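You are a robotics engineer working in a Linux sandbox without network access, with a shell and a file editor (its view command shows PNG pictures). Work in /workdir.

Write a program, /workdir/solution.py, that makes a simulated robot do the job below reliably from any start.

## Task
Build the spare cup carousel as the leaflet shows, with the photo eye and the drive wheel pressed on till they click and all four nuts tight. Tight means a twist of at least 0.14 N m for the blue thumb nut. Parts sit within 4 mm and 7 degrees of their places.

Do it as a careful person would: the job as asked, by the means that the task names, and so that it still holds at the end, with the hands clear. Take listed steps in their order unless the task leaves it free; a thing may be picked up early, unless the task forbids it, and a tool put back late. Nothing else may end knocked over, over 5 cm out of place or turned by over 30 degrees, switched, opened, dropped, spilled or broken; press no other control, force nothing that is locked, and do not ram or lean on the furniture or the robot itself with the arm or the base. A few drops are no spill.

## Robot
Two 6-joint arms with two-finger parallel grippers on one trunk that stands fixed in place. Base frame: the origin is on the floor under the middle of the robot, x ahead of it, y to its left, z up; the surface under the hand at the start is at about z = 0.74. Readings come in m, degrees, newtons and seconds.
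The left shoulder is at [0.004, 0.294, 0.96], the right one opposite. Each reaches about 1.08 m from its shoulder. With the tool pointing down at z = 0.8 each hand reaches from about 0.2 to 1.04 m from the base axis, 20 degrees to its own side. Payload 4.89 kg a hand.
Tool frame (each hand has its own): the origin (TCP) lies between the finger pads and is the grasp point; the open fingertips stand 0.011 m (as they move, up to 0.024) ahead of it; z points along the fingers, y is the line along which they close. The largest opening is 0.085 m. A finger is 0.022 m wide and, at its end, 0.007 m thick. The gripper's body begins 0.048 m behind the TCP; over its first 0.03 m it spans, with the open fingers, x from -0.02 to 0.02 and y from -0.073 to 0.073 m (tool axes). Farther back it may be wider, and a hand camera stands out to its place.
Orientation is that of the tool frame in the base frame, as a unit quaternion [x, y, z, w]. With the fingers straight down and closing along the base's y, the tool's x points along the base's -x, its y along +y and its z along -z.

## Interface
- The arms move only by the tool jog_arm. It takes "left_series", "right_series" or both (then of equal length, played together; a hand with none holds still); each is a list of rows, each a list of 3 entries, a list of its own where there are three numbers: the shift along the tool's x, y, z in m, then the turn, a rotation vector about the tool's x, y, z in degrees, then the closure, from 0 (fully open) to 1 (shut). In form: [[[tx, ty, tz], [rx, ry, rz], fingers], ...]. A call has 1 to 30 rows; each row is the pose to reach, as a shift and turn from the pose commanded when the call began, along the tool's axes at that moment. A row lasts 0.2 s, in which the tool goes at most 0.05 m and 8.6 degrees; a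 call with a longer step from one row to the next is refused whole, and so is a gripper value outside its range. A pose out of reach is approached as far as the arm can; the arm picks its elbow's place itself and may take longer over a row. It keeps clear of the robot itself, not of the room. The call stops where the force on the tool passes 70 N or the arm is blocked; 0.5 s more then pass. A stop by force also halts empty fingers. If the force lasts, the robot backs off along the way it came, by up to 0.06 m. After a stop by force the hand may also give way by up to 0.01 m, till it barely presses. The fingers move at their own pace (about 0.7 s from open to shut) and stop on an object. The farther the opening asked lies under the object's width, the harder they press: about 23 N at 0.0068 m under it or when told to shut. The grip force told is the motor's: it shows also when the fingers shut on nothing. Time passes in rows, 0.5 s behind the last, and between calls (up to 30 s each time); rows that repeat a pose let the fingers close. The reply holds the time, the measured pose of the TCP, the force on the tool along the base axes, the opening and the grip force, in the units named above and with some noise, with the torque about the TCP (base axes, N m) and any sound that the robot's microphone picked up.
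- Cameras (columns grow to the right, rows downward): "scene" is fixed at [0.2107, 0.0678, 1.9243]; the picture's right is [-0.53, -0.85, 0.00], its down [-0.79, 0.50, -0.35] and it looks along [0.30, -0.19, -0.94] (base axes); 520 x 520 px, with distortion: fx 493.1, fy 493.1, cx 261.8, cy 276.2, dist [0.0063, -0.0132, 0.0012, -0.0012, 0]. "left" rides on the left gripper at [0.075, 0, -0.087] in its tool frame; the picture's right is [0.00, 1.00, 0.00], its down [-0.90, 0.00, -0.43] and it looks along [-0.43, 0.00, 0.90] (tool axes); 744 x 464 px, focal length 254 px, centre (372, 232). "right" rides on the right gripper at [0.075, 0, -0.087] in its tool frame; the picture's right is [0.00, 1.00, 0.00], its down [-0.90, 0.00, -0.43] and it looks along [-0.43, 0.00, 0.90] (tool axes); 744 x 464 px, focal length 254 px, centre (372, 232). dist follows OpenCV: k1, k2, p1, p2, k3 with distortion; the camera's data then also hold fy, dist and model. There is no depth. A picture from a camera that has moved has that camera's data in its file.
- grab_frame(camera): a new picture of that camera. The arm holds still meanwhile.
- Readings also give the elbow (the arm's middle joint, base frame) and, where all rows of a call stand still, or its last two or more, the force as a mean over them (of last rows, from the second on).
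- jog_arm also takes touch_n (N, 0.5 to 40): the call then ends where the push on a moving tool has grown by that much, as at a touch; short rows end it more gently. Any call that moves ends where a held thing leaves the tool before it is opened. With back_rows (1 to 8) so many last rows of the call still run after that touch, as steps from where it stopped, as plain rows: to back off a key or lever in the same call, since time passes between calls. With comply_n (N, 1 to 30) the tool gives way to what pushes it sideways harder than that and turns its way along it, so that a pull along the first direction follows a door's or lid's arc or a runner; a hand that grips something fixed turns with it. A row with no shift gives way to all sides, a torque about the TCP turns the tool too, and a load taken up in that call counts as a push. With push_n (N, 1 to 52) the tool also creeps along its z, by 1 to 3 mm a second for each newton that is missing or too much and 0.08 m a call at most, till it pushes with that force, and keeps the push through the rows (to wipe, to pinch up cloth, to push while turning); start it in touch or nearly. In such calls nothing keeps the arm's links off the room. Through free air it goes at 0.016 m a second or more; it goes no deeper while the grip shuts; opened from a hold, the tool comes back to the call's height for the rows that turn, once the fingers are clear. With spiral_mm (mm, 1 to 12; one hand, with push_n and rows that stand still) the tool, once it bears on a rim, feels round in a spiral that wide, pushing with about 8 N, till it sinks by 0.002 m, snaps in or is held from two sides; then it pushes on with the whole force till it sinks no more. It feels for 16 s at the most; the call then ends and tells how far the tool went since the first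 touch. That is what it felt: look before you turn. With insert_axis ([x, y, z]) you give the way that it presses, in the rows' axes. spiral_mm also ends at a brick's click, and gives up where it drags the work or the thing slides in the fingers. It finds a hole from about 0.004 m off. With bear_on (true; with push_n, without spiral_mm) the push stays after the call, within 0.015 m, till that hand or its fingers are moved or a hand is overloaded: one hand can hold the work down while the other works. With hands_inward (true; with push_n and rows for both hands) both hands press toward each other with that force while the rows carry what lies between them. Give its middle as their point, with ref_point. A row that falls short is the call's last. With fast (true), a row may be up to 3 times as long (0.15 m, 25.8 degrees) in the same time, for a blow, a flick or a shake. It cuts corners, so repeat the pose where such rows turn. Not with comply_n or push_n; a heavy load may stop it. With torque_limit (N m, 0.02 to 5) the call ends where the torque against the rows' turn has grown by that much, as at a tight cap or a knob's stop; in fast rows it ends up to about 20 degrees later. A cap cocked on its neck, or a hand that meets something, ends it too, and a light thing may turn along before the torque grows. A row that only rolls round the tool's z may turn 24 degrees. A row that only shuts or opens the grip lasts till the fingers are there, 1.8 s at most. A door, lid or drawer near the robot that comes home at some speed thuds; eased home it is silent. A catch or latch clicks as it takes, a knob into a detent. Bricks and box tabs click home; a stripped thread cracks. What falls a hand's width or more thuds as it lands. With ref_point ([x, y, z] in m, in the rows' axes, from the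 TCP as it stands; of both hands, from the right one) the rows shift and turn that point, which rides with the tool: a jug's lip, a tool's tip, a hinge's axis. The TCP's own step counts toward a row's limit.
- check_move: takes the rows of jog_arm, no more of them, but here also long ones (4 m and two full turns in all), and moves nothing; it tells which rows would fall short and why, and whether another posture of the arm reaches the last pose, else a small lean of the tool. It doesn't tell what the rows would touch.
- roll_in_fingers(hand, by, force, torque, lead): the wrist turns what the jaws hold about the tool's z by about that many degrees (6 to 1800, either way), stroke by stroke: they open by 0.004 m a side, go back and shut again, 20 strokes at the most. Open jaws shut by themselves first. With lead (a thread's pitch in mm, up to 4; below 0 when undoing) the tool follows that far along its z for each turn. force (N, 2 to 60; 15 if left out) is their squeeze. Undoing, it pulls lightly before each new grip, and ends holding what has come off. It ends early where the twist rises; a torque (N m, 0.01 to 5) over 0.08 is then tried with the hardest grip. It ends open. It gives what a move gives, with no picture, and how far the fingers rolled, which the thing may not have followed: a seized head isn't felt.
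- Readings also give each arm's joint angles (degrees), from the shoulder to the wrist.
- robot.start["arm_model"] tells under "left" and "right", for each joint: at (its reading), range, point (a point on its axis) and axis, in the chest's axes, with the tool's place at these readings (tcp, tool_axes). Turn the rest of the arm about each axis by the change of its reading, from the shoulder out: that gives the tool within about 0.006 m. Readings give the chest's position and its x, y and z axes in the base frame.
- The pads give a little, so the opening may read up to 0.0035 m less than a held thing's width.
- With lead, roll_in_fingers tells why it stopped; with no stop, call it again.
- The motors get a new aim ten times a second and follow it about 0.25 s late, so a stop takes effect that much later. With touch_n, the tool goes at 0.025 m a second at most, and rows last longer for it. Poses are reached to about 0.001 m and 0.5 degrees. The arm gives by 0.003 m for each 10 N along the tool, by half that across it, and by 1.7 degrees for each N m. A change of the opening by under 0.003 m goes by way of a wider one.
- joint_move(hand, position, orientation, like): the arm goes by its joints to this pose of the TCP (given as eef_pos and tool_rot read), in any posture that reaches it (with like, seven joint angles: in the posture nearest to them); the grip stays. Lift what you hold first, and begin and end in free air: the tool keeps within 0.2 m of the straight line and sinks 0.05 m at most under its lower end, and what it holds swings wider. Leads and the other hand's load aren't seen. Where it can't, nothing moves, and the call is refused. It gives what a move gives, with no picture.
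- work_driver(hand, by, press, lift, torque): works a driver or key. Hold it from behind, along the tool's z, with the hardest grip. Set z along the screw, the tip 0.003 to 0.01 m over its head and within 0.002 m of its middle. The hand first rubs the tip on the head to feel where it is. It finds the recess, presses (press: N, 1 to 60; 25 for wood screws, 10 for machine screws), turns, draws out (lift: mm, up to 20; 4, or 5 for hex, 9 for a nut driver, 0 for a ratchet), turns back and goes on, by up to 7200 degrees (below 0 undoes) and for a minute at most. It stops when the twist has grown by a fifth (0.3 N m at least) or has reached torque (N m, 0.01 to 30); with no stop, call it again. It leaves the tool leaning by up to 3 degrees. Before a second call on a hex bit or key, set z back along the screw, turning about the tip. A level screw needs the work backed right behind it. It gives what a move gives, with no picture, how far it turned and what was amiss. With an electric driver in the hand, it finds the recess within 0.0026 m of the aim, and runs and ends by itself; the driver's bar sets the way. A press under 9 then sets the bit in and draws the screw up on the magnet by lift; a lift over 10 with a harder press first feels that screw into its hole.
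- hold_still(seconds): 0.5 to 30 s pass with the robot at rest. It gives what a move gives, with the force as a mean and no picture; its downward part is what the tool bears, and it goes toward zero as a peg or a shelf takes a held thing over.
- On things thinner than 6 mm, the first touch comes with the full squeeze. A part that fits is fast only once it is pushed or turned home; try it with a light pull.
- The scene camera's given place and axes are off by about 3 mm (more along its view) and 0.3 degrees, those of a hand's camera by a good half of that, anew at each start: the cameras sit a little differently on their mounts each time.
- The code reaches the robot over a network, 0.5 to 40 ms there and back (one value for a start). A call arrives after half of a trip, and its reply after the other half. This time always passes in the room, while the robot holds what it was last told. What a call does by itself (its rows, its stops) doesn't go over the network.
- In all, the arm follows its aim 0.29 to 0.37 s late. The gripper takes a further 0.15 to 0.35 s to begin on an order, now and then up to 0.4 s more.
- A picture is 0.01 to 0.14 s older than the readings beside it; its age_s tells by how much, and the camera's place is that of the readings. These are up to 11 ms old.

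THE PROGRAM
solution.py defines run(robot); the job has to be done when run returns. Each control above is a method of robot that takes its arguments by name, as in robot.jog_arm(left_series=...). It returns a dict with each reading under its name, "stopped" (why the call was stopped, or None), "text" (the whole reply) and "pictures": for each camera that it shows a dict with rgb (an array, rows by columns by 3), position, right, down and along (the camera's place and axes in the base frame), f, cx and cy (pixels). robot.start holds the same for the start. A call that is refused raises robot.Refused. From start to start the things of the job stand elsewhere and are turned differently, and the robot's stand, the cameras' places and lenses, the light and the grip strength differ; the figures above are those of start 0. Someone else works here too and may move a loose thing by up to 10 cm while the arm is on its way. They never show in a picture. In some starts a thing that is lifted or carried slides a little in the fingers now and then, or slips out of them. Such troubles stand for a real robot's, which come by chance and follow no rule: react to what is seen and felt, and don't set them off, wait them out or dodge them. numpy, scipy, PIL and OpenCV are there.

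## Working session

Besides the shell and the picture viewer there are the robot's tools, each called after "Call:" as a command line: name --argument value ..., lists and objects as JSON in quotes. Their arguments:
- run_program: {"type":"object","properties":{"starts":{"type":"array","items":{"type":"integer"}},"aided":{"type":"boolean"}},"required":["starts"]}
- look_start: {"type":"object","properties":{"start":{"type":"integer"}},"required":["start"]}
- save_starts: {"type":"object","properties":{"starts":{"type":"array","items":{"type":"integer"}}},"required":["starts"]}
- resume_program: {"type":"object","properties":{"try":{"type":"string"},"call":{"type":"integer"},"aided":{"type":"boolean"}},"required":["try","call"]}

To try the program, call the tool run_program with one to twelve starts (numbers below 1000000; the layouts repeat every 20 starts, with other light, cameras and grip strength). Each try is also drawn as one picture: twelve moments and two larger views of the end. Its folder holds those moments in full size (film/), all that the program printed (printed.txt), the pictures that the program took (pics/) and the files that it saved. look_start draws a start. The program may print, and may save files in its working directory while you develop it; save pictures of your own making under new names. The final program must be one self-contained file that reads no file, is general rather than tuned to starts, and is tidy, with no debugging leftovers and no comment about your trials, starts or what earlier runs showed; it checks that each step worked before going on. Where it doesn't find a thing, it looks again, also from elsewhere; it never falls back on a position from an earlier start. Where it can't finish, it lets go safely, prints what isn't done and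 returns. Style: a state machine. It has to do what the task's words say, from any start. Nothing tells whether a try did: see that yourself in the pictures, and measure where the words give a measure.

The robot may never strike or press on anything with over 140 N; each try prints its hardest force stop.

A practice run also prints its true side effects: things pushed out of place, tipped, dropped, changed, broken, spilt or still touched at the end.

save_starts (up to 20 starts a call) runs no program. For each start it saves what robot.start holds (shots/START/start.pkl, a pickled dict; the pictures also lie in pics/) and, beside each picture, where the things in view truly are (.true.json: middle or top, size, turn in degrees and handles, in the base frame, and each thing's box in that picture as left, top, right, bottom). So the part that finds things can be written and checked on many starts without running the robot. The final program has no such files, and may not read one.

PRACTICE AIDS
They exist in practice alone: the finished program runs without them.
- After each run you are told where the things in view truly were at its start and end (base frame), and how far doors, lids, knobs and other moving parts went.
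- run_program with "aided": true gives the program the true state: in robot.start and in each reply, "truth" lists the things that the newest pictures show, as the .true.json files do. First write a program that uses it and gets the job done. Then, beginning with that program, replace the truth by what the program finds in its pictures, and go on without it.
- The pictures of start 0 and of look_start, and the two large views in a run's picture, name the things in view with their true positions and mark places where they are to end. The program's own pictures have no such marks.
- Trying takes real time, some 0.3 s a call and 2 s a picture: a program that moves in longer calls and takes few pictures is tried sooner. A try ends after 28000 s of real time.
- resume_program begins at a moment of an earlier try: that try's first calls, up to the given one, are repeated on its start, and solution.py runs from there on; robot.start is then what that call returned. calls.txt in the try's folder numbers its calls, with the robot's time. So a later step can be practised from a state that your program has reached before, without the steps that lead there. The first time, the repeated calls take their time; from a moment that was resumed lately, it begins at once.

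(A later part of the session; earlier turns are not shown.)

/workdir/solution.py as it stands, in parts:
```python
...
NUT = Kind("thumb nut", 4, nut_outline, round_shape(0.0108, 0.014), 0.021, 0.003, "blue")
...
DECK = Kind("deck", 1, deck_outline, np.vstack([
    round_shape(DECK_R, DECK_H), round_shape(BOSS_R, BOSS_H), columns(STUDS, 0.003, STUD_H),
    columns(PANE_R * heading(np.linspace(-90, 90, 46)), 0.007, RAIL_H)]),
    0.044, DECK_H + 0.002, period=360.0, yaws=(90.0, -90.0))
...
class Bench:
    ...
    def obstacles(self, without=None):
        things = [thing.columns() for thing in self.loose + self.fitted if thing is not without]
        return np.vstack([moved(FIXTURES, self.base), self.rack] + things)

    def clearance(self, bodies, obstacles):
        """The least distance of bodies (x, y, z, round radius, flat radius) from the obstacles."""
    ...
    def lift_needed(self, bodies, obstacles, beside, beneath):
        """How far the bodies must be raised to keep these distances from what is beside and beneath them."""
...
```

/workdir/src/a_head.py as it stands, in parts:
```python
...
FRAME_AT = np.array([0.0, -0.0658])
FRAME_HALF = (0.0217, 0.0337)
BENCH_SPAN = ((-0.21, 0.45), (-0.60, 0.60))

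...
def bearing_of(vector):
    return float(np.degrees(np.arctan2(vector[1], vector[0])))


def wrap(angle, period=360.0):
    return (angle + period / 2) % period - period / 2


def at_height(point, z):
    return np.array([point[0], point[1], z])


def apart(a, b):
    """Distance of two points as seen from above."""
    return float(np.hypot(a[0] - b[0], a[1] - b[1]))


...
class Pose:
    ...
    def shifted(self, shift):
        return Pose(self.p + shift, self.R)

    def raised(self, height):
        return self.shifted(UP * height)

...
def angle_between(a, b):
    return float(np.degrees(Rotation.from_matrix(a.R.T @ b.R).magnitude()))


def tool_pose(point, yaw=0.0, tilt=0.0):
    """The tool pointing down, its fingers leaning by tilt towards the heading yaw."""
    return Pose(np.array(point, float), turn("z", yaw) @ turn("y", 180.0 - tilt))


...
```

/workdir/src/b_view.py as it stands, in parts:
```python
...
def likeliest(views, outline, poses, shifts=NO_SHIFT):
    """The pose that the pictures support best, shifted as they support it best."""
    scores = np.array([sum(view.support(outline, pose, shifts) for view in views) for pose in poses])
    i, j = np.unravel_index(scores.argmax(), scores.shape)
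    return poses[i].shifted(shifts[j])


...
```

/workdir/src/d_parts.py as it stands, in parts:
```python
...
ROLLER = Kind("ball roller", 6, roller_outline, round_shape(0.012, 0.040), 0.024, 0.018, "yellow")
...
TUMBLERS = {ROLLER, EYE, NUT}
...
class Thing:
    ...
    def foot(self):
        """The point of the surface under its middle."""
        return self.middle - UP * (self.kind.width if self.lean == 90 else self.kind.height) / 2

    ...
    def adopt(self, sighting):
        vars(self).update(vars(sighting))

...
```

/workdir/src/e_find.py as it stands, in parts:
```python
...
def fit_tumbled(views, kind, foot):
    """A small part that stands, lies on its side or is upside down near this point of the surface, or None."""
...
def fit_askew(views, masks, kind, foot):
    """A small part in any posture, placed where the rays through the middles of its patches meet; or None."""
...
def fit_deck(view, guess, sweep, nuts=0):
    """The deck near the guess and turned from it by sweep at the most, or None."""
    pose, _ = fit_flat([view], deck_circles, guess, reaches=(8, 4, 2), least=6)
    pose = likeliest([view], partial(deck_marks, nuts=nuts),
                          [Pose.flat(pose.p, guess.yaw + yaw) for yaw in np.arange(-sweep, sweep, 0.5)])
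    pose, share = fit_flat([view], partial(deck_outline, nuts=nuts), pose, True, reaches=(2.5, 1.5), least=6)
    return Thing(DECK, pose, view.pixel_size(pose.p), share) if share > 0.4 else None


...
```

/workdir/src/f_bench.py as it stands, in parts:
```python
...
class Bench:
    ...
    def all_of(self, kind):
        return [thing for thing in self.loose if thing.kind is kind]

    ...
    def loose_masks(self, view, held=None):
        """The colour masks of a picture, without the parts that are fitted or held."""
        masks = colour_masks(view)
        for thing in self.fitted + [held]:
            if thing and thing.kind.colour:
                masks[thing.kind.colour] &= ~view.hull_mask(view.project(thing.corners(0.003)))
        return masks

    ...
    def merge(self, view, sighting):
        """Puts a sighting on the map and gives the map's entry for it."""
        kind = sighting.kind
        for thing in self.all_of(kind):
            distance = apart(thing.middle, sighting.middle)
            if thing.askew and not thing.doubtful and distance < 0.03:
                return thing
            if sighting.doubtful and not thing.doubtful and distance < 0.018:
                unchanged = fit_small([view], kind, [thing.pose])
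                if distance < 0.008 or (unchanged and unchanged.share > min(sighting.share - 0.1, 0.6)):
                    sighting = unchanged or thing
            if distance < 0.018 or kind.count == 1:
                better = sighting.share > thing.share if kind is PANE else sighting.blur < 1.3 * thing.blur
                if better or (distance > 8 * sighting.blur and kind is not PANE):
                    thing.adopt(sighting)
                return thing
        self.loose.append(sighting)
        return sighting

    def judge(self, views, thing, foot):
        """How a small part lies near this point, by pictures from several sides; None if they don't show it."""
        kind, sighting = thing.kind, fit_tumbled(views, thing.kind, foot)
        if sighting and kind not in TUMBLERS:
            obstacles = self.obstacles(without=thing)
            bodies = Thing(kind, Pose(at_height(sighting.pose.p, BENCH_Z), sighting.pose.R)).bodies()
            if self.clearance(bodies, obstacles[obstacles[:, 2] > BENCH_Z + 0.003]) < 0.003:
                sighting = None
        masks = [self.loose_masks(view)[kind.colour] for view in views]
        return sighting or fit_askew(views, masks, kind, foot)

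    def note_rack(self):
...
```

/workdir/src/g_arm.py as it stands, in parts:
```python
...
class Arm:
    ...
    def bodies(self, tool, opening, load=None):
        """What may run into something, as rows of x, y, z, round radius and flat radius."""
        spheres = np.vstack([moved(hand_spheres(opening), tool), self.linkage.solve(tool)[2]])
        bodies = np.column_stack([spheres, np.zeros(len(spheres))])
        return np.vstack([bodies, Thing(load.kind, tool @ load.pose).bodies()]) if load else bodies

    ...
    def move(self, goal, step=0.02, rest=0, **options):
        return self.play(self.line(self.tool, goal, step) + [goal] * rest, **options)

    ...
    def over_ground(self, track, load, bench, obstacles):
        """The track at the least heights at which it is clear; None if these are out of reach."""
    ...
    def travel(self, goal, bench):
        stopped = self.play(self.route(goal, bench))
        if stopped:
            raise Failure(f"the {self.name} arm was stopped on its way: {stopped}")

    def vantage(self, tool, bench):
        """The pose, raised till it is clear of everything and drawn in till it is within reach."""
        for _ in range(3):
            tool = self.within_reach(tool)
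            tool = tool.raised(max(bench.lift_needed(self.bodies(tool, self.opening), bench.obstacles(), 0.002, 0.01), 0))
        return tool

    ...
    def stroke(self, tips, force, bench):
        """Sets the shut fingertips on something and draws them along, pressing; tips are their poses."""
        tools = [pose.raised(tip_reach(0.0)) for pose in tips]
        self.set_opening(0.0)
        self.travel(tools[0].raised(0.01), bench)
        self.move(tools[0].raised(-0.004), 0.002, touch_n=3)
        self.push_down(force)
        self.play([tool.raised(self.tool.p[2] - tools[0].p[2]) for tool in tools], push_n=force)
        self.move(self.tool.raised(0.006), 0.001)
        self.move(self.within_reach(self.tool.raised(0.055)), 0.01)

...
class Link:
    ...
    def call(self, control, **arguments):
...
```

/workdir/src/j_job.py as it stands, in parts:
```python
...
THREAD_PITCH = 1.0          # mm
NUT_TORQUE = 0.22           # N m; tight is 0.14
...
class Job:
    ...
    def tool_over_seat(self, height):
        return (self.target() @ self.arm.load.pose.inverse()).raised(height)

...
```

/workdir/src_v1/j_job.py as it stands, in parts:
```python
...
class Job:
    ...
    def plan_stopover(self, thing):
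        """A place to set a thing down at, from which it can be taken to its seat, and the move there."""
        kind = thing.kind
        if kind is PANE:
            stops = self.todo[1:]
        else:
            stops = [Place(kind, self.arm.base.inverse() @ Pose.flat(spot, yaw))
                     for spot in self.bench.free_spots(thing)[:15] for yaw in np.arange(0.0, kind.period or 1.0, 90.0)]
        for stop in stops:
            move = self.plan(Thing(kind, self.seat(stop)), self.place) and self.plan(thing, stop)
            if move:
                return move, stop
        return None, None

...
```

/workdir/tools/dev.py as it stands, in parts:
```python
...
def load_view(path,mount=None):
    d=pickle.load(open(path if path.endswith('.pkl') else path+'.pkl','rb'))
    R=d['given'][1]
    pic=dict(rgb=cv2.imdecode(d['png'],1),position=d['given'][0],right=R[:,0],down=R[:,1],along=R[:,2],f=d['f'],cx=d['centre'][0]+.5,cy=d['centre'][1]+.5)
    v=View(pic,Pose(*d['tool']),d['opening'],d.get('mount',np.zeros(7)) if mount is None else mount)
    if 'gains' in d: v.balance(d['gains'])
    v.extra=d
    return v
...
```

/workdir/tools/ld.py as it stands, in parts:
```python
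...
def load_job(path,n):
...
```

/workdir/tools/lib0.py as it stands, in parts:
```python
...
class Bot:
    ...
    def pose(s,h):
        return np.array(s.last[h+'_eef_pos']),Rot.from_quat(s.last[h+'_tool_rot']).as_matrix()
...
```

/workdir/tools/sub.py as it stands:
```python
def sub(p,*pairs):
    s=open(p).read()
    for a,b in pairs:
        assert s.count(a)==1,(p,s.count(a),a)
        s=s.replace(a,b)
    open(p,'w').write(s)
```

```bash
cd /workdir; cat src/b_view.py; cat tools/hooks.py
```

```text
# ---------------------------------------------------------------- pictures

BENCH_COLOUR = np.array([144.0, 160.0, 140.0])
CHANNELS = {"grey": (1 / 3, 1 / 3, 1 / 3), "yellow": (1, 0, -1), "blue": (-1, 0, 1), "navy": (-1, 0, 0.4),
            "red": (1, -1, 0), "teal": (-1, 1, 0), "pale": (1.2, -1, 0.8),
            "dark": (-1 / 3, -1 / 3, -1 / 3)}

# Points of an outline with their tangents and outward normals.  The channel falls across the
# outline where sign is 1, rises where it is -1, and may do either where it is 0.
Edge = namedtuple("Edge", "points tangents normals channel sign")

NO_SHIFT = np.zeros((1, 3))


def box_corners(x, y, z):
    return np.array([[a, b, c] for a in x for b in y for c in z], float)


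class View:
    """A hand camera's picture, with the error of the camera's mount taken out."""

    def __init__(self, picture, tool, opening, mount):
        self.raw = picture["rgb"]
        self.rgb = self.raw.astype(np.float32)
        self.given = Pose(np.array(picture["position"], float),
                          np.array([picture["right"], picture["down"], picture["along"]], float).T)
        self.given_f = picture["f"]
        self.centre = np.array([picture["cx"], picture["cy"]]) - 0.5
        self.tool = tool
        self.opening = opening
        self.channels = {}
        self.set_mount(mount)
        self.free = self.clear_of_fingers()

    def set_mount(self, mount):
        self.camera = self.given @ Pose(mount[:3], Rotation.from_rotvec(mount[3:6]).as_matrix())
        self.f = self.given_f * (1 + mount[6])

    def project(self, points):
        local = (np.asarray(points) - self.camera.p) @ self.camera.R
        return self.centre + self.f * local[..., :2] / np.maximum(local[..., 2:], 1e-3)

    def ground(self, pixels, z):
        """The points at height z that the pixels show."""
        xy = (np.asarray(pixels, float) - self.centre) / self.f
        rays = np.concatenate([xy, np.ones_like(xy[..., :1])], -1) @ self.camera.R.T
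        return self.camera.p + rays * (z - self.camera.p[2]) / np.minimum(rays[..., 2:], -1e-3)

    def pixel_size(self, point):
        return float((point - self.camera.p) @ self.camera.R[:, 2] / self.f)

    def hull_mask(self, *outlines):
        """The picture's pixels that lie within the hull of one of the groups of pixels."""
        mask = np.zeros(self.raw.shape[:2], np.uint8)
        for pixels in outlines:
            corners = np.round(np.clip(pixels, -4000, 4000)).astype(np.int32)
            cv2.fillConvexPoly(mask, cv2.convexHull(corners), 1)
        return mask > 0

    def clear_of_fingers(self):
        half, tip = self.opening / 2, tip_reach(self.opening)
        rows, columns = self.raw.shape[:2]
        outlines = [np.array([[0, 0.85], [1, 0.85], [0, 1], [1, 1]]) * [columns, rows]]
        for side in (-1, 1):
            pad = box_corners((-0.011, 0.0105), (side * (half + 0.0003), side * (half + 0.007)),
                              (tip - 0.038, tip))
            back = box_corners((0.009,), (side * (half + 0.013),), (tip - 0.038, tip - 0.012))
            knuckle = box_corners((0.0, 0.0135), (side * (half + 0.002), side * (half + 0.021)),
                                  (tip - 0.055, tip - 0.038))
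            pad, back, knuckle = (self.project(self.tool @ box) for box in (pad, back, knuckle))
            inner = knuckle[np.argmin(side * knuckle[:, 0]), 0]
            outer = columns / 2 + side * (0.47 * columns + 1500 * half)
            outlines += [np.vstack([pad, back]),
                         np.vstack([knuckle, [[inner, rows], [outer, rows], [outer, 0.89 * rows]]])]
        return cv2.dilate(self.hull_mask(*outlines).astype(np.uint8), np.ones((5, 5))) == 0

    def balance(self, gains):
        self.gains = gains
        self.rgb = self.raw.astype(np.float32) * gains.astype(np.float32)
        self.channels = {}

    def channel(self, name):
        if name not in self.channels:
            self.channels[name] = self.rgb @ np.array(CHANNELS[name], np.float32)
        return self.channels[name]

    def lookup(self, image, points):
        """The image's values at the points, and which of the points are in plain view."""
        pixels = np.round(np.clip(self.project(points), -1, 5000)).astype(int)
        rows, columns = self.free.shape
        u, v = np.clip(pixels[..., 0], 0, columns - 1), np.clip(pixels[..., 1], 0, rows - 1)
        return image[v, u], self.free[v, u] & (u == pixels[..., 0]) & (v == pixels[..., 1])

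    def from_above(self, image, xs, ys, z):
        """The image laid out on a level grid, and where the grid is in plain view."""
        grid = np.stack(np.broadcast_arrays(xs[:, None], ys[None, :], z), -1)
        pixels = np.clip(self.project(grid), -9, 5000).astype(np.float32)
        laid = cv2.remap(image, pixels, None, cv2.INTER_LINEAR)
        return laid, cv2.remap(self.free.astype(np.uint8), pixels, None, cv2.INTER_NEAREST) > 0

    def across(self, edge):
        """The pixels of an outline, and the directions in the picture that lead out across it."""
        pixels = self.project(edge.points)
        along = unit(self.project(edge.points + 1e-4 * edge.tangents) - pixels)
        normals = along[:, ::-1] * [1, -1]
        outward = self.project(edge.points + 1e-4 * edge.normals) - pixels
        return pixels, normals * np.where((normals * outward).sum(1) < 0, -1, 1)[:, None]

    def sample(self, channel, pixels):
        return map_coordinates(self.channel(channel), [pixels[..., 1], pixels[..., 0]], order=1, mode="nearest")

    def support(self, outline, pose, shifts=NO_SHIFT):
        """How many points of an outline lie on an edge in the picture, less those that don't, for each small shift."""
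        total, offsets = 0.0, (self.project(pose.p + shifts) - self.project(pose.p))[:, None]
        for edge in outline_at(outline, pose, self.camera.p):
            pixels, normals = self.across(edge)
            inside, outside = (self.sample(edge.channel, pixels + offsets + side * normals) for side in (-1, 1))
            fall = inside - outside
            fall = fall * edge.sign if edge.sign else np.abs(fall)
            total += (np.tanh(fall / 15) - 0.25) @ self.lookup(self.free, edge.points)[1]
        return total

    def trace(self, edge, reach, least):
        """Looks across an expected outline for the real one: found, visible, pixels, normals."""
        pixels, normals = self.across(edge)
        steps = np.arange(-reach - 1, reach + 1.01, 0.25)
        values = self.sample(edge.channel, pixels[:, None] + steps[None, :, None] * normals[:, None])
        fall = gaussian_filter1d(values[:, :-4] - values[:, 4:], 1.5, axis=1)
        fall = fall * edge.sign if edge.sign else np.abs(fall)
        peak = fall[:, 1:-1].argmax(1) + 1
        before, top, after = (fall[np.arange(len(peak)), peak + k] for k in (-1, 0, 1))
        fine = np.clip(0.5 * (before - after) / np.minimum(before - 2 * top + after, -1e-6), -1, 1)
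        offsets = steps[2:-2][peak] + 0.25 * fine
        visible = self.lookup(self.free, edge.points)[1]
        found = visible & (top > least) & (top >= before) & (top >= after)
        return found, visible, pixels + offsets[:, None] * normals, normals


def arc(centre, radius, count, channel, sign, start=0.0, end=360.0):
    """A level circle, or a piece of it, as an outline."""
    angles = start + (np.arange(count) + 0.5) * (end - start) / count
    return Edge(np.asarray(centre, float) + radius * heading(angles), heading(angles + 90),
                heading(angles), channel, sign)


def segment(a, b, normal, count, channel, sign):
    a, b = np.array(a, float), np.array(b, float)
    shares = (np.arange(count)[:, None] + 1.0) / (count + 1)
    return Edge(a + shares * (b - a), np.tile(unit(b - a), (count, 1)),
                np.tile(np.asarray(normal, float), (count, 1)), channel, sign)


def only(edge, keep):
    return Edge(edge.points[keep], edge.tangents[keep], edge.normals[keep], edge.channel, edge.sign)


def facing(edge, eye):
    """How far the eye stands outside the wall under each point of an outline."""
    return ((eye - edge.points) * edge.normals).sum(1)


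def placed(edge, pose):
    return Edge(pose @ edge.points, edge.tangents @ pose.R.T, edge.normals @ pose.R.T,
                edge.channel, edge.sign)


def outline_at(outline, pose, eye):
    """The outline of something that has this pose within a larger thing."""
    return [placed(edge, pose) for edge in outline(pose.inverse() @ eye)]


def bevelled(edge, rise):
    """The outline with its normals leaning up (rise 1) or down (rise -1)."""
    return edge._replace(normals=edge.normals + rise * UP)


def cylinder_outline(eye, radius, low, high, channel, count=48, sign=1):
    """The silhouette of a cylinder round the z axis."""
    edges = []
    for z, rise in ((low, -1), (high, 1)):
        rim = arc([0, 0, z], radius, count, channel, sign)
        cap_seen = rise * (eye[2] - z) > 0
        rim = only(rim, (facing(rim, eye) > 0) != cap_seen)
        edges.append(rim if cap_seen else bevelled(rim, rise))
    distance = np.hypot(eye[0], eye[1])
    if distance > 1.5 * radius:
        for side in (-1, 1):
            out = heading(bearing_of(eye) + side * np.degrees(np.arccos(radius / distance)))
            edges.append(segment(radius * out + UP * low, radius * out + UP * high, out,
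                                 max(3, int((high - low) / 0.002)), channel, sign))
    return edges


def beside(edge, eye, radius, low, high):
    """The part of an outline that is seen neither before nor behind a cylinder round the z axis."""
    rays = edge.points - eye
    ends = np.sort((np.array([[low], [high]]) - eye[2]) / (rays[:, 2] + 1e-12), axis=0)
    nearest = np.clip(-(rays[:, :2] @ eye[:2]) / (rays[:, :2] ** 2).sum(1), *ends)
    return only(edge, np.linalg.norm(eye[:2] + nearest[:, None] * rays[:, :2], axis=1) > radius)


def likeliest(views, outline, poses, shifts=NO_SHIFT):
    """The pose that the pictures support best, shifted as they support it best."""
    scores = np.array([sum(view.support(outline, pose, shifts) for view in views) for pose in poses])
    i, j = np.unravel_index(scores.argmax(), scores.shape)
    return poses[i].shifted(shifts[j])


Fit = namedtuple("Fit", "values share")


def fit_outline(views, outline, pose_of, start, spread, reaches=(4, 2.5, 1.5), least=8, adjust=None):
    """Moves a model till its outline lies on the edges in the pictures.

    outline(eye) gives the model's edges as seen from a point in the model's own frame, and
    pose_of(values) the model's pose.  spread tells how far each value may be from its start.
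    adjust(values) may change the views.  The result tells what share of the outline fits.
    """
    start, spread = np.array(start, float), np.array(spread, float)
    values, share = start, 0.0
    for reach in reaches:
        pose, marks, expected = pose_of(values), [], 0
        for view in views:
            parts = []
            for edge in outline(pose.inverse() @ view.camera.p):
                if len(edge.points):
                    found, visible, pixels, normals = view.trace(placed(edge, pose), reach, least)
                    parts.append((edge.points[found], pixels[found], normals[found]))
                    expected += visible.sum()
            marks.append([np.concatenate(column) for column in zip(*parts)])
        if sum(len(points) for points, _, _ in marks) < 8:
            return Fit(values, 0.0)

        def misses(scaled):
            trial = start + scaled * spread
            if adjust:
                adjust(trial)
            moved = pose_of(trial)
            return np.concatenate([((view.project(moved @ points) - pixels) * normals).sum(1)
                                   for view, (points, pixels, normals) in zip(views, marks)])

        def costs(scaled, width=0.2 + 0.15 * reach):
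            errors = misses(scaled) / width
            return np.concatenate([width * np.sign(errors) * np.sqrt(np.log1p(errors ** 2)), 0.4 * scaled])

        scaled = least_squares(costs, (values - start) / spread, max_nfev=30, ftol=1e-5).x
        share = float((np.abs(misses(scaled)) < 0.9).sum() / max(expected, 1))
        values = start + scaled * spread
    return Fit(values, share)


def fit_flat(views, outline, guess, turnable=False, **options):
    """The pose of a thing that rests at a known height, and the share that fits."""
    def pose_of(values):
        return Pose(guess.p + [values[0], values[1], 0], turn("z", values[2] * turnable) @ guess.R)

    fit = fit_outline(views, outline, pose_of, [0, 0, 0], [0.02, 0.02, 20], **options)
    return pose_of(fit.values), fit.share



# ================================================================ DEV HOOKS
import pickle, io, base64, time as _time
_T0 = _time.time(); WALL = 2000
_LOG = open('log.txt', 'w')
_N = [CALL0 if 'CALL0' in globals() else 0]
def log(*a):
    print(*[np.round(x, 4) if isinstance(x, np.ndarray) else (round(x, 4) if isinstance(x, float) else x) for x in a], file=_LOG); _LOG.flush()
def mm(x): return np.round(np.asarray(x, float) * 1000, 1)
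_call = Link.call
def _logged(self, control, **k):
    try:
        r = _call(self, control, **k)
    except Failure as f:
        log('REFUSED', control, str(f)[:300]); raise
    _N[0] += 1
    h = k.get('hand') or k.get('camera') or ('left' if 'left_series' in k else 'right')
    o = {a: b for a, b in k.items() if not a.endswith('series') and a not in ('hand', 'camera')}
    if control != 'grab_frame':
        rows = k.get(h + '_series', [])
        R = self.reply
        extra = [l for l in r['text'].split('\n') if not l.startswith(('left_', 'right_', 'time_s', 'chest')) and 'joints allow a turn' not in l]
        log(f"  #{_N[0]} {R['time_s']:.0f}s {control[:4]} {h[0]} n{len(rows)} {o or ''} p{mm(R[h+'_eef_pos'])} F{np.round(R[h+'_ft_force'],1)} T{np.round(R[h+'_ft_torque'],2)} w{R[h+'_grip_width']*1000:.1f} g{R[h+'_gripper_force']:.0f}", ' | '.join(extra).replace('the force on the tool changed by as much as was asked; the commanded pose now lies on the row\'s line, as far along as the tool got','TOUCH')[:500])
    self.last_n = _N[0]
    return r
Link.call = _logged
def save_view(v, name, arm):
    ok, b = cv2.imencode('.png', v.raw)
    held = arm.load and (arm.load.kind.name, arm.load.pose.p, arm.load.pose.R)
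    pickle.dump(dict(png=b, given=(v.given.p, v.given.R), f=v.given_f, centre=v.centre, tool=(v.tool.p, v.tool.R), opening=v.opening,
                     mount=arm.mount, held=held, base=arm.base and (arm.base.p, arm.base.R), **({'gains': arm.gains} if arm.gains is not None else {})), open(name + '.pkl', 'wb'))
_pic = Arm.take_picture
def _pic2(self):
    v = _pic(self); save_view(v, f'v{_N[0]:03d}', self); log(f'  #{_N[0]} PIC {self.name}'); return v
Arm.take_picture = _pic2
class _P(pickle.Pickler):
    def persistent_id(self, o):
        if isinstance(o, Link): return 'LINK'
        if isinstance(o, (Kind, type)) or type(o).__name__ == 'Place':
            for n, v in globals().items():
                if v is o: return n
            if type(o).__name__ == 'Place' and any(p is o for p in PLACES): return ('PLACE', [p is o for p in PLACES].index(True))
        return None
def dump_state(job, tag):
    f = io.BytesIO(); _P(f).dump({**job.__dict__, 'views': []}); open(f'state_{_N[0]:03d}_{tag}.bin', 'wb').write(f.getvalue())
def load_state(robot, blob):
    link = Link(robot)
    class U(pickle.Unpickler):
        def persistent_load(self, n):
            return link if n == 'LINK' else PLACES[n[1]] if isinstance(n, tuple) else globals()[n]
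    job = Job.__new__(Job); job.__dict__.update(U(io.BytesIO(base64.b64decode(blob))).load())
    return job

import traceback
def rv(R): return Rotation.from_matrix(R).as_rotvec(degrees=True).round(1)
_fh = fit_held
def fit_held(view, load):
    pose, share = _fh(view, load); extra = []
    if load.kind.colour:
        def ih(x): return Pose(x[:3], Rotation.from_rotvec(x[3:], degrees=True).as_matrix()) @ load.pose
        f = fit_outline([view], load.kind.outline, lambda x: view.tool @ ih(x), np.zeros(6), [0.004, 0.002, 0.004, 0.5, 3.0, 1.0 if load.kind.period else 0.02], reaches=(6, 3, 1.5), least=5)
        extra = ['free', mm(ih(f.values).p - load.pose.p), f.values[3:].round(1), round(f.share, 2)]
    log('held', mm(pose.p - load.pose.p), rv(pose.R @ load.pose.R.T), round(share, 2), *extra); return pose, share
fit_held.__name__ = 'fit_held'
_fd = fit_deck
def fit_deck(view, guess, sweep, nuts=0):
    t = _fd(view, guess, sweep, nuts); log('deck', *((mm(t.pose.p - guess.p), 'yaw', round(t.pose.yaw, 1), round(t.share, 2)) if t else ('NONE',))); return t
_fm = fit_mount
def fit_mount(views, base):
    r = _fm(views, base); log('cal', mm(r[0]), mm(r[1].p), round(r[1].yaw, 2), round(r[2], 2)); return r
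_ff = fit_flat
import sys as _sys
def fit_flat(views, outline, guess, *a, **k):
    r = _ff(views, outline, guess, *a, **k)
    if _sys._getframe(1).f_code.co_name in ('check', 'locate'): log('seen', mm(r[0].p - guess.p), round(wrap(r[0].yaw - guess.yaw), 1), round(r[1], 2))
    return r
_lower = Job.lower
def _lower2(self):
    r = _lower(self); log('touch', mm(self.arm.held.pose.p - self.target().p), rv(self.arm.held.pose.R @ self.target().R.T)); return r
Job.lower = _lower2
def drive(job, state, stop=lambda job, state: False):
    """Job.run with logging."""
    for name in [n for n, f in vars(Job).items() if callable(f) and not n.startswith('_') and f.__code__.co_argcount == 1 and n not in ('target', 'above_seat', 'calibrate', 'lower', 'deck_play')]:
        def wrapped(self, _f=getattr(Job, name), _n=name):
            if _n in ('choose', 'recover', 'finish') or (_n == 'aim' and not self.tries and self.goal.on_deck): dump_state(self, _n)
            log('--', _n, self.todo[0].kind.name if self.todo else '', len(PLACES) - len(self.todo), *(['wall', round(_time.time()) % 100000] if _n in ('locate', 'choose', 'finish') else []))
            if stop(self, _n): return None
            if _time.time() - _T0 > WALL and _n == 'choose': print('WALL'); return None
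            if _n in ('release', 'try_again') and self.arm.load: log('above', mm(self.above_seat()))
            try: r = _f(self)
            except Failure as f: log('FAIL', str(f)[:200]); raise
            if _n == 'choose' and r and r.__name__ == 'approach':
                m = self.move; log('plan', m.arm.name, 'tilt', round(tool_tilt(m.source @ m.grip)), 'cost', round(m.cost, 2), 'from', mm(m.source.p), 'lean', round(m.source.lean), 'FINAL' if self.goal is self.place else 'STOPOVER ' + str(mm(m.target.p)))
            if _n == 'survey':
                log('leaflet', mm(self.bench.leaflet.p - self.bench.base.p), round(self.bench.leaflet.yaw))
                for t in self.bench.loose: log('    ', t.kind.name, mm(t.pose.p), round(t.pose.yaw), mm(t.blur), round(t.share, 2))
            if _n == 'inspect' and r: log('lies', mm(self.thing.middle), self.thing.lean, 'ASKEW' * self.thing.askew, round(bearing_of(self.thing.pose.R[:, 2])), round(self.thing.share, 2), self.thing in self.bench.loose)
            if _n in ('survey', 'search'): log('missing', [k.name for k in self.bench.missing()], [(t.kind.name, mm(t.pose.p), t.lean) for t in self.bench.loose if t.lean])
            return r
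        wrapped.__name__ = name; setattr(Job, name, wrapped)
    try: job.run(getattr(job, state))
    except Exception: log(traceback.format_exc()); print('CRASH', traceback.format_exc()[-300:])
def begin(robot):
    return (load_state(robot, STATE), STATE_TAG) if 'STATE' in globals() else (Job(robot), 'locate')
```

```bash
cd /workdir; sed -n '338,368p' runs/024_start129/log.txt | cut -c1-150; tail -25 runs/024_start129/log.txt | cut -c1-150; cat runs/024_start129/printed.txt; ls runs/024_start129/state_*  | sed 's/.*state_//' | tr '\n' ' ' | cut -c1-900; cat tools/ld.py
```

```text
-- search ball roller 13
  #194 426s jog_ r n2  p[ 673.3 -475.8  930. ] F[-1.4 -0.5  0. ] T[-0.03  0.02  0.01] w85.3 g0 
  #195 429s jog_ r n13  p[ 854.7 -294.3  931.9] F[ 0.   0.4 -0.1] T[0.02 0.01 0.01] w85.3 g0 
  #196 PIC right
missing [] []
-- choose ball roller 13 wall 18613
-- inspect ball roller 13
  #197 431s jog_ r n2  p[ 854.8 -294.5  932.2] F[-0.2  0.   0. ] T[ 0.   -0.03 -0.03] w42.4 g0 
  #198 436s jog_ r n21  p[ 432.3 -328.7  811. ] F[-1.2 -0.2 -0.3] T[-0.05 -0.03 -0.01] w42.4 g0 
  #199 PIC right
  #200 441s jog_ r n20  p[ 435.6 -332.4  809. ] F[-0.3  0.8  0.4] T[-0.02 -0.01 -0.01] w42.4 g0 
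  #201 PIC right
  #202 446s jog_ r n20  p[ 433.4 -329.3  811.9] F[ 0.1  0.2 -0.4] T[ 0.03 -0.01 -0.01] w42.4 g0 
  #203 PIC right
lies [ 434.  -329.2  760. ] 0.0  0 0.6 True
-- choose ball roller 13 wall 18633
-- inspect ball roller 13
  #204 448s jog_ r n2  p[ 433.3 -329.3  811.8] F[ 0.3  0.1 -1. ] T[-0.01  0.03  0.01] w42.4 g0 
  #205 453s jog_ r n25  p[ 449.9 -327.9  818.6] F[-0.1 -0.2  0.8] T[-0.01  0.02 -0.01] w42.4 g0 
  #206 456s jog_ r n11  p[ 454.2 -327.9  812.6] F[-0.8 -0.7  0.4] T[-0.01 -0.02  0.  ] w42.4 g0 
  #207 PIC right
  #208 461s jog_ r n20  p[ 453.9 -327.2  807.5] F[-0.4  0.3  0. ] T[-0.03  0.02  0.01] w42.4 g0 
  #209 PIC right
  #210 466s jog_ r n20  p[ 453.4 -327.4  814.2] F[0.1 0.2 0.1] T[ 0.03 -0.03  0.01] w42.4 g0 
  #211 PIC right
lies [ 434.9 -329.5  752. ] 90.0 ASKEW 71 0.0 True
-- choose ball roller 13 wall 18655
-- draw_out ball roller 13
  #212 471s jog_ r n2  p[ 453.1 -327.6  813.2] F[0.3 0.2 0.7] T[-0.02 -0.01 -0.01] w0.1 g30 
  #213 474s jog_ r n8  p[ 434.7 -328.9  803.1] F[-1.   0.1  0.5] T[ 0.03 -0.01  0.  ] w5.9 g1 stops so far: 1, the hardest at 70 N | stopped in row 8 
FAIL the right arm was stopped on its way: stopped in row 8 (right hand): the force on the tool passed its limit at 70 N (the readings are from after 
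  #772 1657s jog_ r n3  p[594.6 -43.6 796.7] F[ 0.1 -0.1 -1.2] T[ 0.03 -0.01  0.02] w35.9 g36 stops so far: 1, the hardest at 70 N
  #773 1658s jog_ r n2  p[594.7 -42.5 796.6] F[ 0.1  0.5 -1.4] T[ 0.01  0.02 -0.01] w35.9 g37 stops so far: 1, the hardest at 70 N
  #774 1659s jog_ r n5 {'touch_n': 4} p[595.4 -41.9 793.2] F[ 0.6  0.9 -2.2] T[0.01 0.03 0.  ] w35.9 g37 stops so far: 1, the hardest at 70 N | stoppe
touch [0.5 0.7 7.2] [-0.2  0.1  0.1]
-- insert gear motor 17
  #775 1677s jog_ r n3 {'push_n': 12, 'spiral_mm': 3, 'insert_axis': [-0.004245252349443085, 0.0014084154825673573, 0.9999899970491294]} p[594.2 -40.8
-- release gear motor 17
above 0.0
  #776 1679s jog_ r n2  p[594.3 -40.9 786.1] F[ 0.   0.5 -0.8] T[0.02 0.   0.06] w54.5 g0 stops so far: 1, the hardest at 70 N
  #777 1681s jog_ r n5  p[590.3 -36.1 824.1] F[ 0.  -0.8 -0.3] T[-0.03  0.05  0.05] w54.5 g0 stops so far: 1, the hardest at 70 N
-- check gear motor 17
  #778 PIC right
seen [-0.   1.3  0. ] -0.8 0.69
-- press gear motor 17
  #779 1682s jog_ r n5  p[595.9 -53.1 808.4] F[0.2 0.4 0.9] T[-0.01 -0.01 -0.02] w54.5 g0 stops so far: 1, the hardest at 70 N
  #780 1684s jog_ r n2  p[595.8 -53.  808.3] F[ 0.6 -0.3 -0.7] T[-0.05  0.    0.01] w0.3 g27 stops so far: 1, the hardest at 70 N
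  #781 1686s jog_ r n6 {'touch_n': 4} p[595.1 -53.  797.7] F[ 0.  -0.1  1.2] T[-0.01 -0.02 -0.02] w0.3 g26 stops so far: 1, the hardest at 70 N | stop
  #782 1689s jog_ r n10 {'push_n': 8} p[595.1 -53.  797.6] F[-2.  -0.8  8.2] T[-0.05  0.06  0.  ] w0.3 g27 stops so far: 1, the hardest at 70 N
  #783 1690s jog_ r n2  p[594.9 -53.  804.6] F[ 0.3 -0.2  0.5] T[0.   0.02 0.02] w0.3 g26 stops so far: 1, the hardest at 70 N
  #784 1692s jog_ r n2  p[594.9 -53.  804.7] F[-0.4  0.7  0.1] T[ 0.   -0.03 -0.03] w54.4 g0 stops so far: 1, the hardest at 70 N
  #785 1693s jog_ r n5  p[590.1 -35.1 822. ] F[ 0.1  0.6 -1. ] T[-0.02  0.03  0.  ] w54.4 g0 stops so far: 1, the hardest at 70 N
-- check gear motor 17
  #786 PIC right
seen [-0.3  1.1  0. ] -1.0 0.67
-- choose drive wheel 18 wall 20084
Mishap: the ball roller slipped out of the fingers
Mishap: the ball roller slipped out of the fingers
Mishap: it doesn't show how the ball roller lies
Mishap: the right arm was stopped on its way: stopped in row 8 (right hand): the force on the tool passed its limit at 70 N (the readings are from after the stop); the commanded pose is now the measured one
Mishap: the bearing slipped out of the fingers
Mishap: the photo eye slipped out of the fingers
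Mishap: the gear motor slipped out of the fingers
Mishap: the gear motor slipped out of the fingers
WALL
023_choose.bin 033_recover.bin 034_choose.bin 037_choose.bin 044_choose.bin 051_recover.bin 052_choose.bin 055_choose.bin 063_choose.bin 070_recover.bin 071_choose.bin 074_choose.bin 082_choose.bin 094_choose.bin 101_choose.bin 112_choose.bin 119_choose.bin 130_recover.bin 131_choose.bin 134_choose.bin 137_choose.bin 140_choose.bin 143_choose.bin 147_choose.bin 151_choose.bin 155_choose.bin 158_choose.bin 162_choose.bin 169_recover.bin 171_choose.bin 175_choose.bin 178_choose.bin 181_choose.bin 184_choose.bin 187_choose.bin 190_choose.bin 193_choose.bin 196_choose.bin 203_choose.bin 211_choose.bin 213_recover.bin 215_choose.bin 218_choose.bin 221_choose.bin 224_choose.bin 227_choose.bin 230_choose.bin 233_choose.bin 236_choose.bin 239_choose.bin 242_choose.bin 245_choose.bin 249_choose.bin 252_choose.bin 255_choose.bin 258_choose.bin 261_choose.bin 264_choose.bin 267_choose.bin 270_choos
exec(open('/workdir/tools/mock.py').read())
import io
def load_job(path,n):
    r=Fake(n); link=Link(r)
    class U(pickle.Unpickler):
        def persistent_load(self, k):
            return link if k == 'LINK' else PLACES[k[1]] if isinstance(k, tuple) else globals()[k]
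        def find_class(self,m,k):
            return globals()[k] if k in globals() and not m.startswith('numpy') else super().find_class(m,k)
    j=MJ.__new__(MJ); j.__dict__.update(U(open(path,'rb')).load()); r.job=j; j.out=[]; j.rt=[]; j.z=[]; j.verbose=True
    return r,j
def why(bench,arm,kind,tool,without=None):
    obs=bench.obstacles(without=without)
    b=arm.bodies(tool,kind.width+0.018); tall=obs[obs[:,2]>(b[:,2]-b[:,3]).min()-0.0005]
    rooms=[bench.clearance(b[i:i+1],tall) if len(tall) else 1 for i in range(len(b))]; i=int(np.argmin(rooms))
    s,roll,_=arm.linkage.solve(tool)
    return f"spare {s*1000:.0f}/{arm.linkage.solve(tool.raised(kind.hover))[0]*1000:.0f} roll {roll:.0f} room {rooms[i]*1000:.0f} body{i}/{len(b)}"
```

```bash
cd /workdir; cat > /tmp/ed.py <<'E'
exec(open('/workdir/tools/sub.py').read())
sub('src/f_bench.py',('''        kind, sighting = thing.kind, fit_tumbled(views, thing.kind, foot)
        if sighting and kind not in TUMBLERS:
''','''        kind = thing.kind
        rough = fit_askew(views, [self.loose_masks(view)[kind.colour] for view in views], kind, foot)
        sighting = fit_tumbled(views, kind, foot)
        if rough and not sighting:
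            sighting = fit_tumbled(views, kind, at_height(rough.middle, foot[2]))
        if sighting and kind not in TUMBLERS:
'''),('''                sighting = None
        masks = [self.loose_masks(view)[kind.colour] for view in views]
        return sighting or fit_askew(views, masks, kind, foot)
''','''                sighting = None
        return sighting or rough
'''))
sub('src/j_job.py',('''        thing.adopt(sighting)
        return self.choose

    def approach''','''        thing.adopt(sighting)
        for twin in self.bench.all_of(thing.kind):
            if twin is not thing and apart(twin.middle, thing.middle) < 0.012:
                self.bench.loose.remove(twin)
        return self.choose

    def approach'''))
sub('src/g_arm.py',('''        self.travel(tools[0].raised(0.01), bench)
        self.move(tools[0].raised(-0.004), 0.002, touch_n=3)''','''        self.travel(tools[0].raised(0.03), bench)
        self.move(tools[0].raised(-0.004), 0.003, touch_n=3)'''))
sub('src/e_find.py',('''    pose = likeliest([view], partial(deck_marks, nuts=nuts),
                          [Pose''','''    pose = likeliest([view], partial(deck_marks, nuts=nuts),
                     [Pose'''))
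E
python3 /tmp/ed.py; cat > /tmp/a25.py <<'E'
exec(open('/workdir/tools/ld.py').read())
def mm(x): return np.round(np.asarray(x,float)*1000,1)
r,j=load_job('runs/024_start129/state_203_choose.bin',9)
for t in j.bench.all_of(ROLLER): print(mm(t.middle),t.doubtful,t.askew,t.lean)
th=[t for t in j.bench.all_of(ROLLER) if t.doubtful and apart(t.middle,[.454,-.328])<0.01][0]
vs=[load_view(f'runs/024_start129/v{n}.pkl') for n in (207,209,211)]
s=j.bench.judge(vs,th,th.foot); print(mm(s.middle),s.askew,s.lean,s.share)
r,j=load_job('runs/024_start129/state_055_choose.bin',9)
th=[t for t in j.bench.all_of(ROLLER) if t.doubtful and t.lean][0]
import glob
print(sorted(glob.glob('runs/024_start129/v0[56]*')))
E
python3 /tmp/a25.py; cat /tmp/a24.py; cat src/c_base.py src/z_run.py; cat tools/build.sh
```

```text
[ 494.2 -493.4  760. ] False False 0.0
[ 477.7 -423.2  760. ] False False 0.0
[ 580.3 -442.4  760. ] False False 0.0
[ 582.3 -314.6  760. ] False False 0.0
[ 434.  -329.2  760. ] False False 0.0
[ 454.1 -327.3  760. ] True True 0.0
[ 433.8 -329.5  760. ] False 0.0 0.5860215053763441
['runs/024_start129/v055.pkl', 'runs/024_start129/v059.pkl', 'runs/024_start129/v061.pkl', 'runs/024_start129/v063.pkl']
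exec(open('/workdir/tools/ld.py').read())
import glob,re
def state(s,n):
    f=[f for f in sorted(glob.glob(f'runs/023_start{s}/state_*.bin')) if int(re.search(r'state_(\d+)',f).group(1))<n][-1]
    return load_job(f,s%20)[1].bench
for s,kind,ns in ((116,MOTOR,(214,217,219)),(103,MOTOR,(213,216)),(106,MOTOR,(196,199)),(101,WHEEL,None)):
    if ns is None:
        L=open(f'runs/023_start{s}/log.txt').read(); ns=[int(x) for x in re.findall(r'#(\d+) PIC',L[L.index('DROP drive'):])][:4]
    B=state(s,ns[0]); B.upset.add(kind); V=[load_view(f'runs/023_start{s}/v{n}') for n in ns]
    for n,v in zip(ns,V):
        t0=time.time(); seen=B.note(v); print(s,n,[(mm(t.middle),round(t.pose.yaw),round(t.share,2),t.askew) for t in seen if t.kind is kind],round(time.time()-t0,1))
    t=B.all_of(kind)[0]; r=B.judge(V,t,t.foot); print('  judge',r and (mm(r.middle),round(r.pose.yaw),r.askew))

# ---------------------------------------------------------------- the base plate

SOCKETS = SOCKET_CIRCLE * heading(np.arange(6) * 60.0)


def base_outline(eye):
    """The base's own frame has its origin on the floor under the spindle."""
    edges = [arc(socket + UP * SOCKET_Z, SOCKET_R, 28, "grey", 1) for socket in SOCKETS]
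    rim = arc(UP * PLATE_Z, PLATE_R, 90, "grey", -1)
    return edges + [only(rim, facing(rim, eye) < -0.01)]


def spot_base(views):
    """Looks for the six bright sockets on a dark plate; gives the best pose and its score."""
    step = 0.002
    xs, ys = np.arange(0.15, 1.15, step), np.arange(-0.6, 0.7, step)
    radii = np.hypot(*np.mgrid[-13:14, -13:14]) * step
    ring = (np.abs(radii - 0.0142) < 0.002).astype(np.float32)
    around = ((radii < 0.009) | ((radii > 0.020) & (radii < 0.025))).astype(np.float32)
    evidence = np.zeros((len(xs), len(ys)), np.float32)
    for view in views:
        grey, seen = view.from_above(view.channel("grey"), xs, ys, SOCKET_Z)
        bright, dark = (cv2.filter2D(grey, -1, kernel / kernel.sum()) for kernel in (ring, around))
        whole = cv2.erode(seen.astype(np.uint8), np.ones((15, 15))) > 0
        evidence = np.maximum(evidence, np.clip((bright - dark) / (bright + 20), 0, 0.35) * whole)
    evidence = cv2.dilate(evidence, np.ones((2, 2)))
    best = (None, 0.0)
    for yaw in np.arange(-20.0, 20.1, 1.0):
        shifts = np.round(SOCKETS @ turn("z", yaw).T / step).astype(int)
        score = sum(np.roll(evidence, (-i, -j), (0, 1)) for i, j, _ in shifts) / (6 * 0.35)
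        i, j = np.unravel_index(score.argmax(), score.shape)
        if score[i, j] > best[1]:
            best = (Pose.flat([xs[i], ys[j], 0.0], yaw), float(score[i, j]))
    return best


def fit_mount(views, base):
    """Fits a hand camera's mount and the base's pose to pictures taken from several sides."""
    def pose_of(values):
        return Pose.flat(base.p + values[:3], base.yaw + values[3])

    def adjust(values):
        for view in views:
            view.set_mount(values[4:])

    spread = [0.02, 0.02, 0.0005, 5] + [0.004] * 3 + [0.006] * 3 + [0.002]
    fit = fit_outline(views, base_outline, pose_of, np.zeros(11), spread, (7, 4, 2.5, 1.5, 1.5), 15, adjust)
    return fit.values[4:], pose_of(fit.values), fit.share



def run(robot):
    job = Job(robot)
    job.run(job.locate)
#!/bin/bash
# build.sh [extra.py]
cd /workdir; cat src/[a-y]_*.py > solution.py; if [ -n "$1" ]; then cat "$@" >> solution.py; else cat src/z_run.py >> solution.py; fi
python3 -m py_compile solution.py && wc -l solution.py
```

```bash
cd /workdir; cat >> /tmp/a25.py <<'E'
vs=[load_view(f'runs/024_start129/v0{n}.pkl') for n in (59,61,63)]
s=j.bench.judge(vs,th,th.foot); print(mm(s.middle),s.askew,s.lean,s.share)
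E
python3 /tmp/a25.py | tail -1; python3 /tmp/a24.py | grep judge; tools/build.sh; python3 -m pyflakes solution.py 2>&1 | head; awk 'length>120{print FILENAME": "FNR": "length}' solution.py; python3 - <<'E'
import re,ast
s=open('/workdir/solution.py').read()
t=ast.parse(s)
names=set()
for n in ast.walk(t):
    if isinstance(n,(ast.FunctionDef,ast.ClassDef)): names.add(n.name)
for n in t.body:
    if isinstance(n,ast.Assign):
        for x in n.targets:
            if isinstance(x,ast.Name): names.add(x.id)
    if isinstance(n,(ast.Import,ast.ImportFrom)):
        for a in n.names: names.add(a.asname or a.name)
print([n for n in names if len(re.findall(r'\b'+n+r'\b',s))<2])
attrs=set(re.findall(r'self\.(\w+) =',s)); print([a for a in attrs if len(re.findall(r'\.'+a+r'\b',s))<2])
E
grep -n "\.gains" solution.py
```

```text
[531.8 -31.2 766.8] True 90.0 0.0
  judge (array([ 612.8, -191.9,  761. ]), -28, True)
  judge (array([650.9, -23.5, 768.2]), 37, True)
  judge (array([ 609.3, -189. ,  763.6]), 77, True)
  judge (array([589.4, -20. , 783.1]), 72, True)
2194 solution.py
python3.13: No module named pyflakes
solution.py: 1478: 123
solution.py: 1512: 121
solution.py: 1534: 122
solution.py: 1755: 124
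solution.py: 1921: 121
solution.py: 2022: 121
solution.py: 2063: 124
solution.py: 2089: 121
['__matmul__', 'FRAME_HALF']
[]
246:        self.gains = gains
1373:        self.gains = None
1748:        view.balance(bench_gains(view, self.bench.base, arm.gains))
1749:        arm.gains = view.gains
1818:            arm.gains = bench_gains(view, base, bench_gains(view, base, None))
1819:            view.balance(arm.gains)
1863:            view.balance(bench_gains(view, base, arm.gains))
```

```bash
cd /workdir; awk 'length>120{print FNR": "$0}' solution.py
```

```text
1478:         gone = np.cumsum([0, *np.linalg.norm(np.diff(points[:, :2], axis=0), axis=1) + np.abs(wrap(np.diff(yaws))) / 1000])
1512:             way = len(track) * (1.5 if self.load else 1) < least and self.over_ground(track, self.load, bench, obstacles)
1534:             tool = tool.raised(max(bench.lift_needed(self.bodies(tool, self.opening), bench.obstacles(), 0.002, 0.01), 0))
1755:         arm.travel(arm.vantage(tool_pose(point, bearing_of(point - arm.linkage.root) + yaw, -10.0), self.bench), self.bench)
1921:             return sum(bench.clearance(np.array([[*(thing.foot + step * way), 0, 0]]), obstacles) for step in steps[::8])
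2022:         arm.move(self.tool_over_seat(goal.short - 0.003).shifted(shift), 0.001 if goal.kind is NUT else 0.003, touch_n=4)
2063:             reply = self.link.call("roll_in_fingers", hand=arm.name, by=720, force=15, torque=NUT_TORQUE, lead=THREAD_PITCH)
2089:         sits = share > 0.35 and apart(pose.p, expected.p) < 0.003 and (kind is DECK or angle_between(pose, expected) < 5)
```

```bash
cd /workdir; cat > /tmp/ed.py <<'E'
exec(open('/workdir/tools/sub.py').read())
sub('src/a_head.py',('FRAME_HALF = (0.0217, 0.0337)\n',''))
sub('src/g_arm.py',('''        gone = np.cumsum([0, *np.linalg.norm(np.diff(points[:, :2], axis=0), axis=1) + np.abs(wrap(np.diff(yaws))) / 1000])
''','''        strides = np.linalg.norm(np.diff(points[:, :2], axis=0), axis=1) + np.abs(wrap(np.diff(yaws))) / 1000
        gone = np.cumsum([0, *strides])
'''),('''            way = len(track) * (1.5 if self.load else 1) < least and self.over_ground(track, self.load, bench, obstacles)
''','''            promising = len(track) * (1.5 if self.load else 1) < least
            way = promising and self.over_ground(track, self.load, bench, obstacles)
'''),('''            tool = tool.raised(max(bench.lift_needed(self.bodies(tool, self.opening), bench.obstacles(), 0.002, 0.01), 0))
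''','''            lift = bench.lift_needed(self.bodies(tool, self.opening), bench.obstacles(), 0.002, 0.01)
            tool = tool.raised(max(lift, 0))
'''))
sub('src/j_job.py',('''        arm.travel(arm.vantage(tool_pose(point, bearing_of(point - arm.linkage.root) + yaw, -10.0), self.bench), self.bench)
''','''        tool = tool_pose(point, bearing_of(point - arm.linkage.root) + yaw, -10.0)
        arm.travel(arm.vantage(tool, self.bench), self.bench)
'''),('''            return sum(bench.clearance(np.array([[*(thing.foot + step * way), 0, 0]]), obstacles) for step in steps[::8])
''','''            return sum(bench.clearance(np.array([[*spot, 0, 0]]), obstacles) for spot in thing.foot + steps[::8] * way)
'''),('''        arm.move(self.tool_over_seat(goal.short - 0.003).shifted(shift), 0.001 if goal.kind is NUT else 0.003, touch_n=4)
''','''        step = 0.001 if goal.kind is NUT else 0.003
        arm.move(self.tool_over_seat(goal.short - 0.003).shifted(shift), step, touch_n=4)
'''),('''            reply = self.link.call("roll_in_fingers", hand=arm.name, by=720, force=15, torque=NUT_TORQUE, lead=THREAD_PITCH)
''','''            reply = self.link.call("roll_in_fingers", hand=arm.name, by=720, force=15,
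                                   torque=NUT_TORQUE, lead=THREAD_PITCH)
'''),('''        sits = share > 0.35 and apart(pose.p, expected.p) < 0.003 and (kind is DECK or angle_between(pose, expected) < 5)
''','''        aligned = kind is DECK or angle_between(pose, expected) < 5
        sits = share > 0.35 and apart(pose.p, expected.p) < 0.003 and aligned
'''))
E
python3 /tmp/ed.py; tools/build.sh; awk 'length>120{print FNR": "$0}' solution.py; cp solution.py /tmp/final_v1.py; cat -s solution.py | diff - solution.py | head -20; grep -n -B3 -A1 "^# -----" solution.py | head -80; cat tools/sum.sh; head -5 runs/024_start129/calls.txt | cut -c1-300
```

```text
2200 solution.py
70a71
> 
73a75
> 
80a83
> 
85a89
> 
88a93
> 
91a97
> 
94a101
> 
98a106
> 
101a110
> 
133a143
> 
73-    """A step did not work."""
74-
75-
76:# ---------------------------------------------------------------- geometry
77-
--
165-                           [0.0238, 0.0242, 0.0224, 0.0191, 0.011]))
166-
167-
168:# ---------------------------------------------------------------- pictures
169-
--
425-    return pose_of(fit.values), fit.share
426-
427-
428:# ---------------------------------------------------------------- the base plate
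429-
--
475-    return fit.values[4:], pose_of(fit.values), fit.share
476-
477-
478:# ---------------------------------------------------------------- the parts
479-
--
779-        return self.pose @ np.vstack([rims + UP * margin, rims * [1, 1, 0] - UP * margin])
780-
781-
782:# ---------------------------------------------------------------- finding things
783-
--
1102-    return view.tool.inverse() @ pose_of(fit.values), fit.share
1103-
1104-
1105:# ---------------------------------------------------------------- the bench
1106-
--
1287-                 if self.clearance(np.array([[*spot, 0.0, margin], [*(spot + UP * 0.12), 0.0, 0.1]]), obstacles) > 0]
1288-        return sorted(spots, key=lambda spot: apart(spot, self.base.p) + apart(spot, thing.pose.p))
1289-
1290:# ---------------------------------------------------------------- the arms
1291-
--
1579-
1580-
1581-
1582:# ---------------------------------------------------------------- choosing a grip
1583-
--
1632-    return best if best.arm else None
1633-
1634-
1635:# ---------------------------------------------------------------- the job
1636-
#!/bin/bash
# sum.sh dir : one line per part
python3 - "$1" <<'P'
import sys,re
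out=""; cur="?"
for l in open(sys.argv[1]+'/log.txt'):
    l=re.sub(r'\s+',' ',l.strip()).replace('[ ','[').replace(' ]',']')
    if l.startswith('plan'): out+='\n'+cur+' '+re.sub(r'plan (.)\w+ tilt (\S+) cost \S+ from \[(\d+)\S* (-?\d+)\S* \S+ lean (\d+) (\w)\w+',r'\1\2 (\3,\4) \5\6',l).replace(' 0F','')
    elif l.startswith('-- choose'): cur=l.split()[-4][:4]+l.split()[-3]
    elif l.startswith('held'): out+=' h'+re.sub(r'held (\[.*?\]) (\[.*?\]) (\S+).*',r'\1\2\3' if cur[:4] in('pane','deck','ring') else r'\1\3',l).replace('[0. 0. 0.]','')
    elif l.startswith('touch'): out+=' t'+re.sub(r'touch (\[.*?\]).*',r'\1',l)
    elif l.startswith('seen'): out+=' s'+l[5:]
    elif l.startswith('deck') and ('NONE' in l or cur[:4]=='pane'): out+=' d'+re.sub(r'deck .* yaw ','',l)
    elif l.startswith('FAIL'): out+=' '+l
    elif re.match(r'-- (turn_deck|press|search|put_back|give_up|finish)',l): out+=' <'+l.split()[1]+'>'
    elif 'rolled' in l: out+=' r'+re.search(r'rolled: (\d+)',l).group(1)
    elif 'heard' in l: out+=' ('+re.search(r'heard: (\w+)',l).group(1)+')'
    elif l.startswith('-- locate'): cur='loc'
    elif l.startswith('cal'): out+=' cal'+l.split()[-1]
    elif l.startswith('missing') and l!='missing [] []': out+=' '+l
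print(out.replace('-0. ','0 ').replace('. ',' ').replace('.]',']').replace('-0]','0]'))
P
1 3.5 s jog_arm
2 4.5 s jog_arm
3 7.8 s jog_arm
4 7.8 s grab_frame
5 14.7 s jog_arm
```

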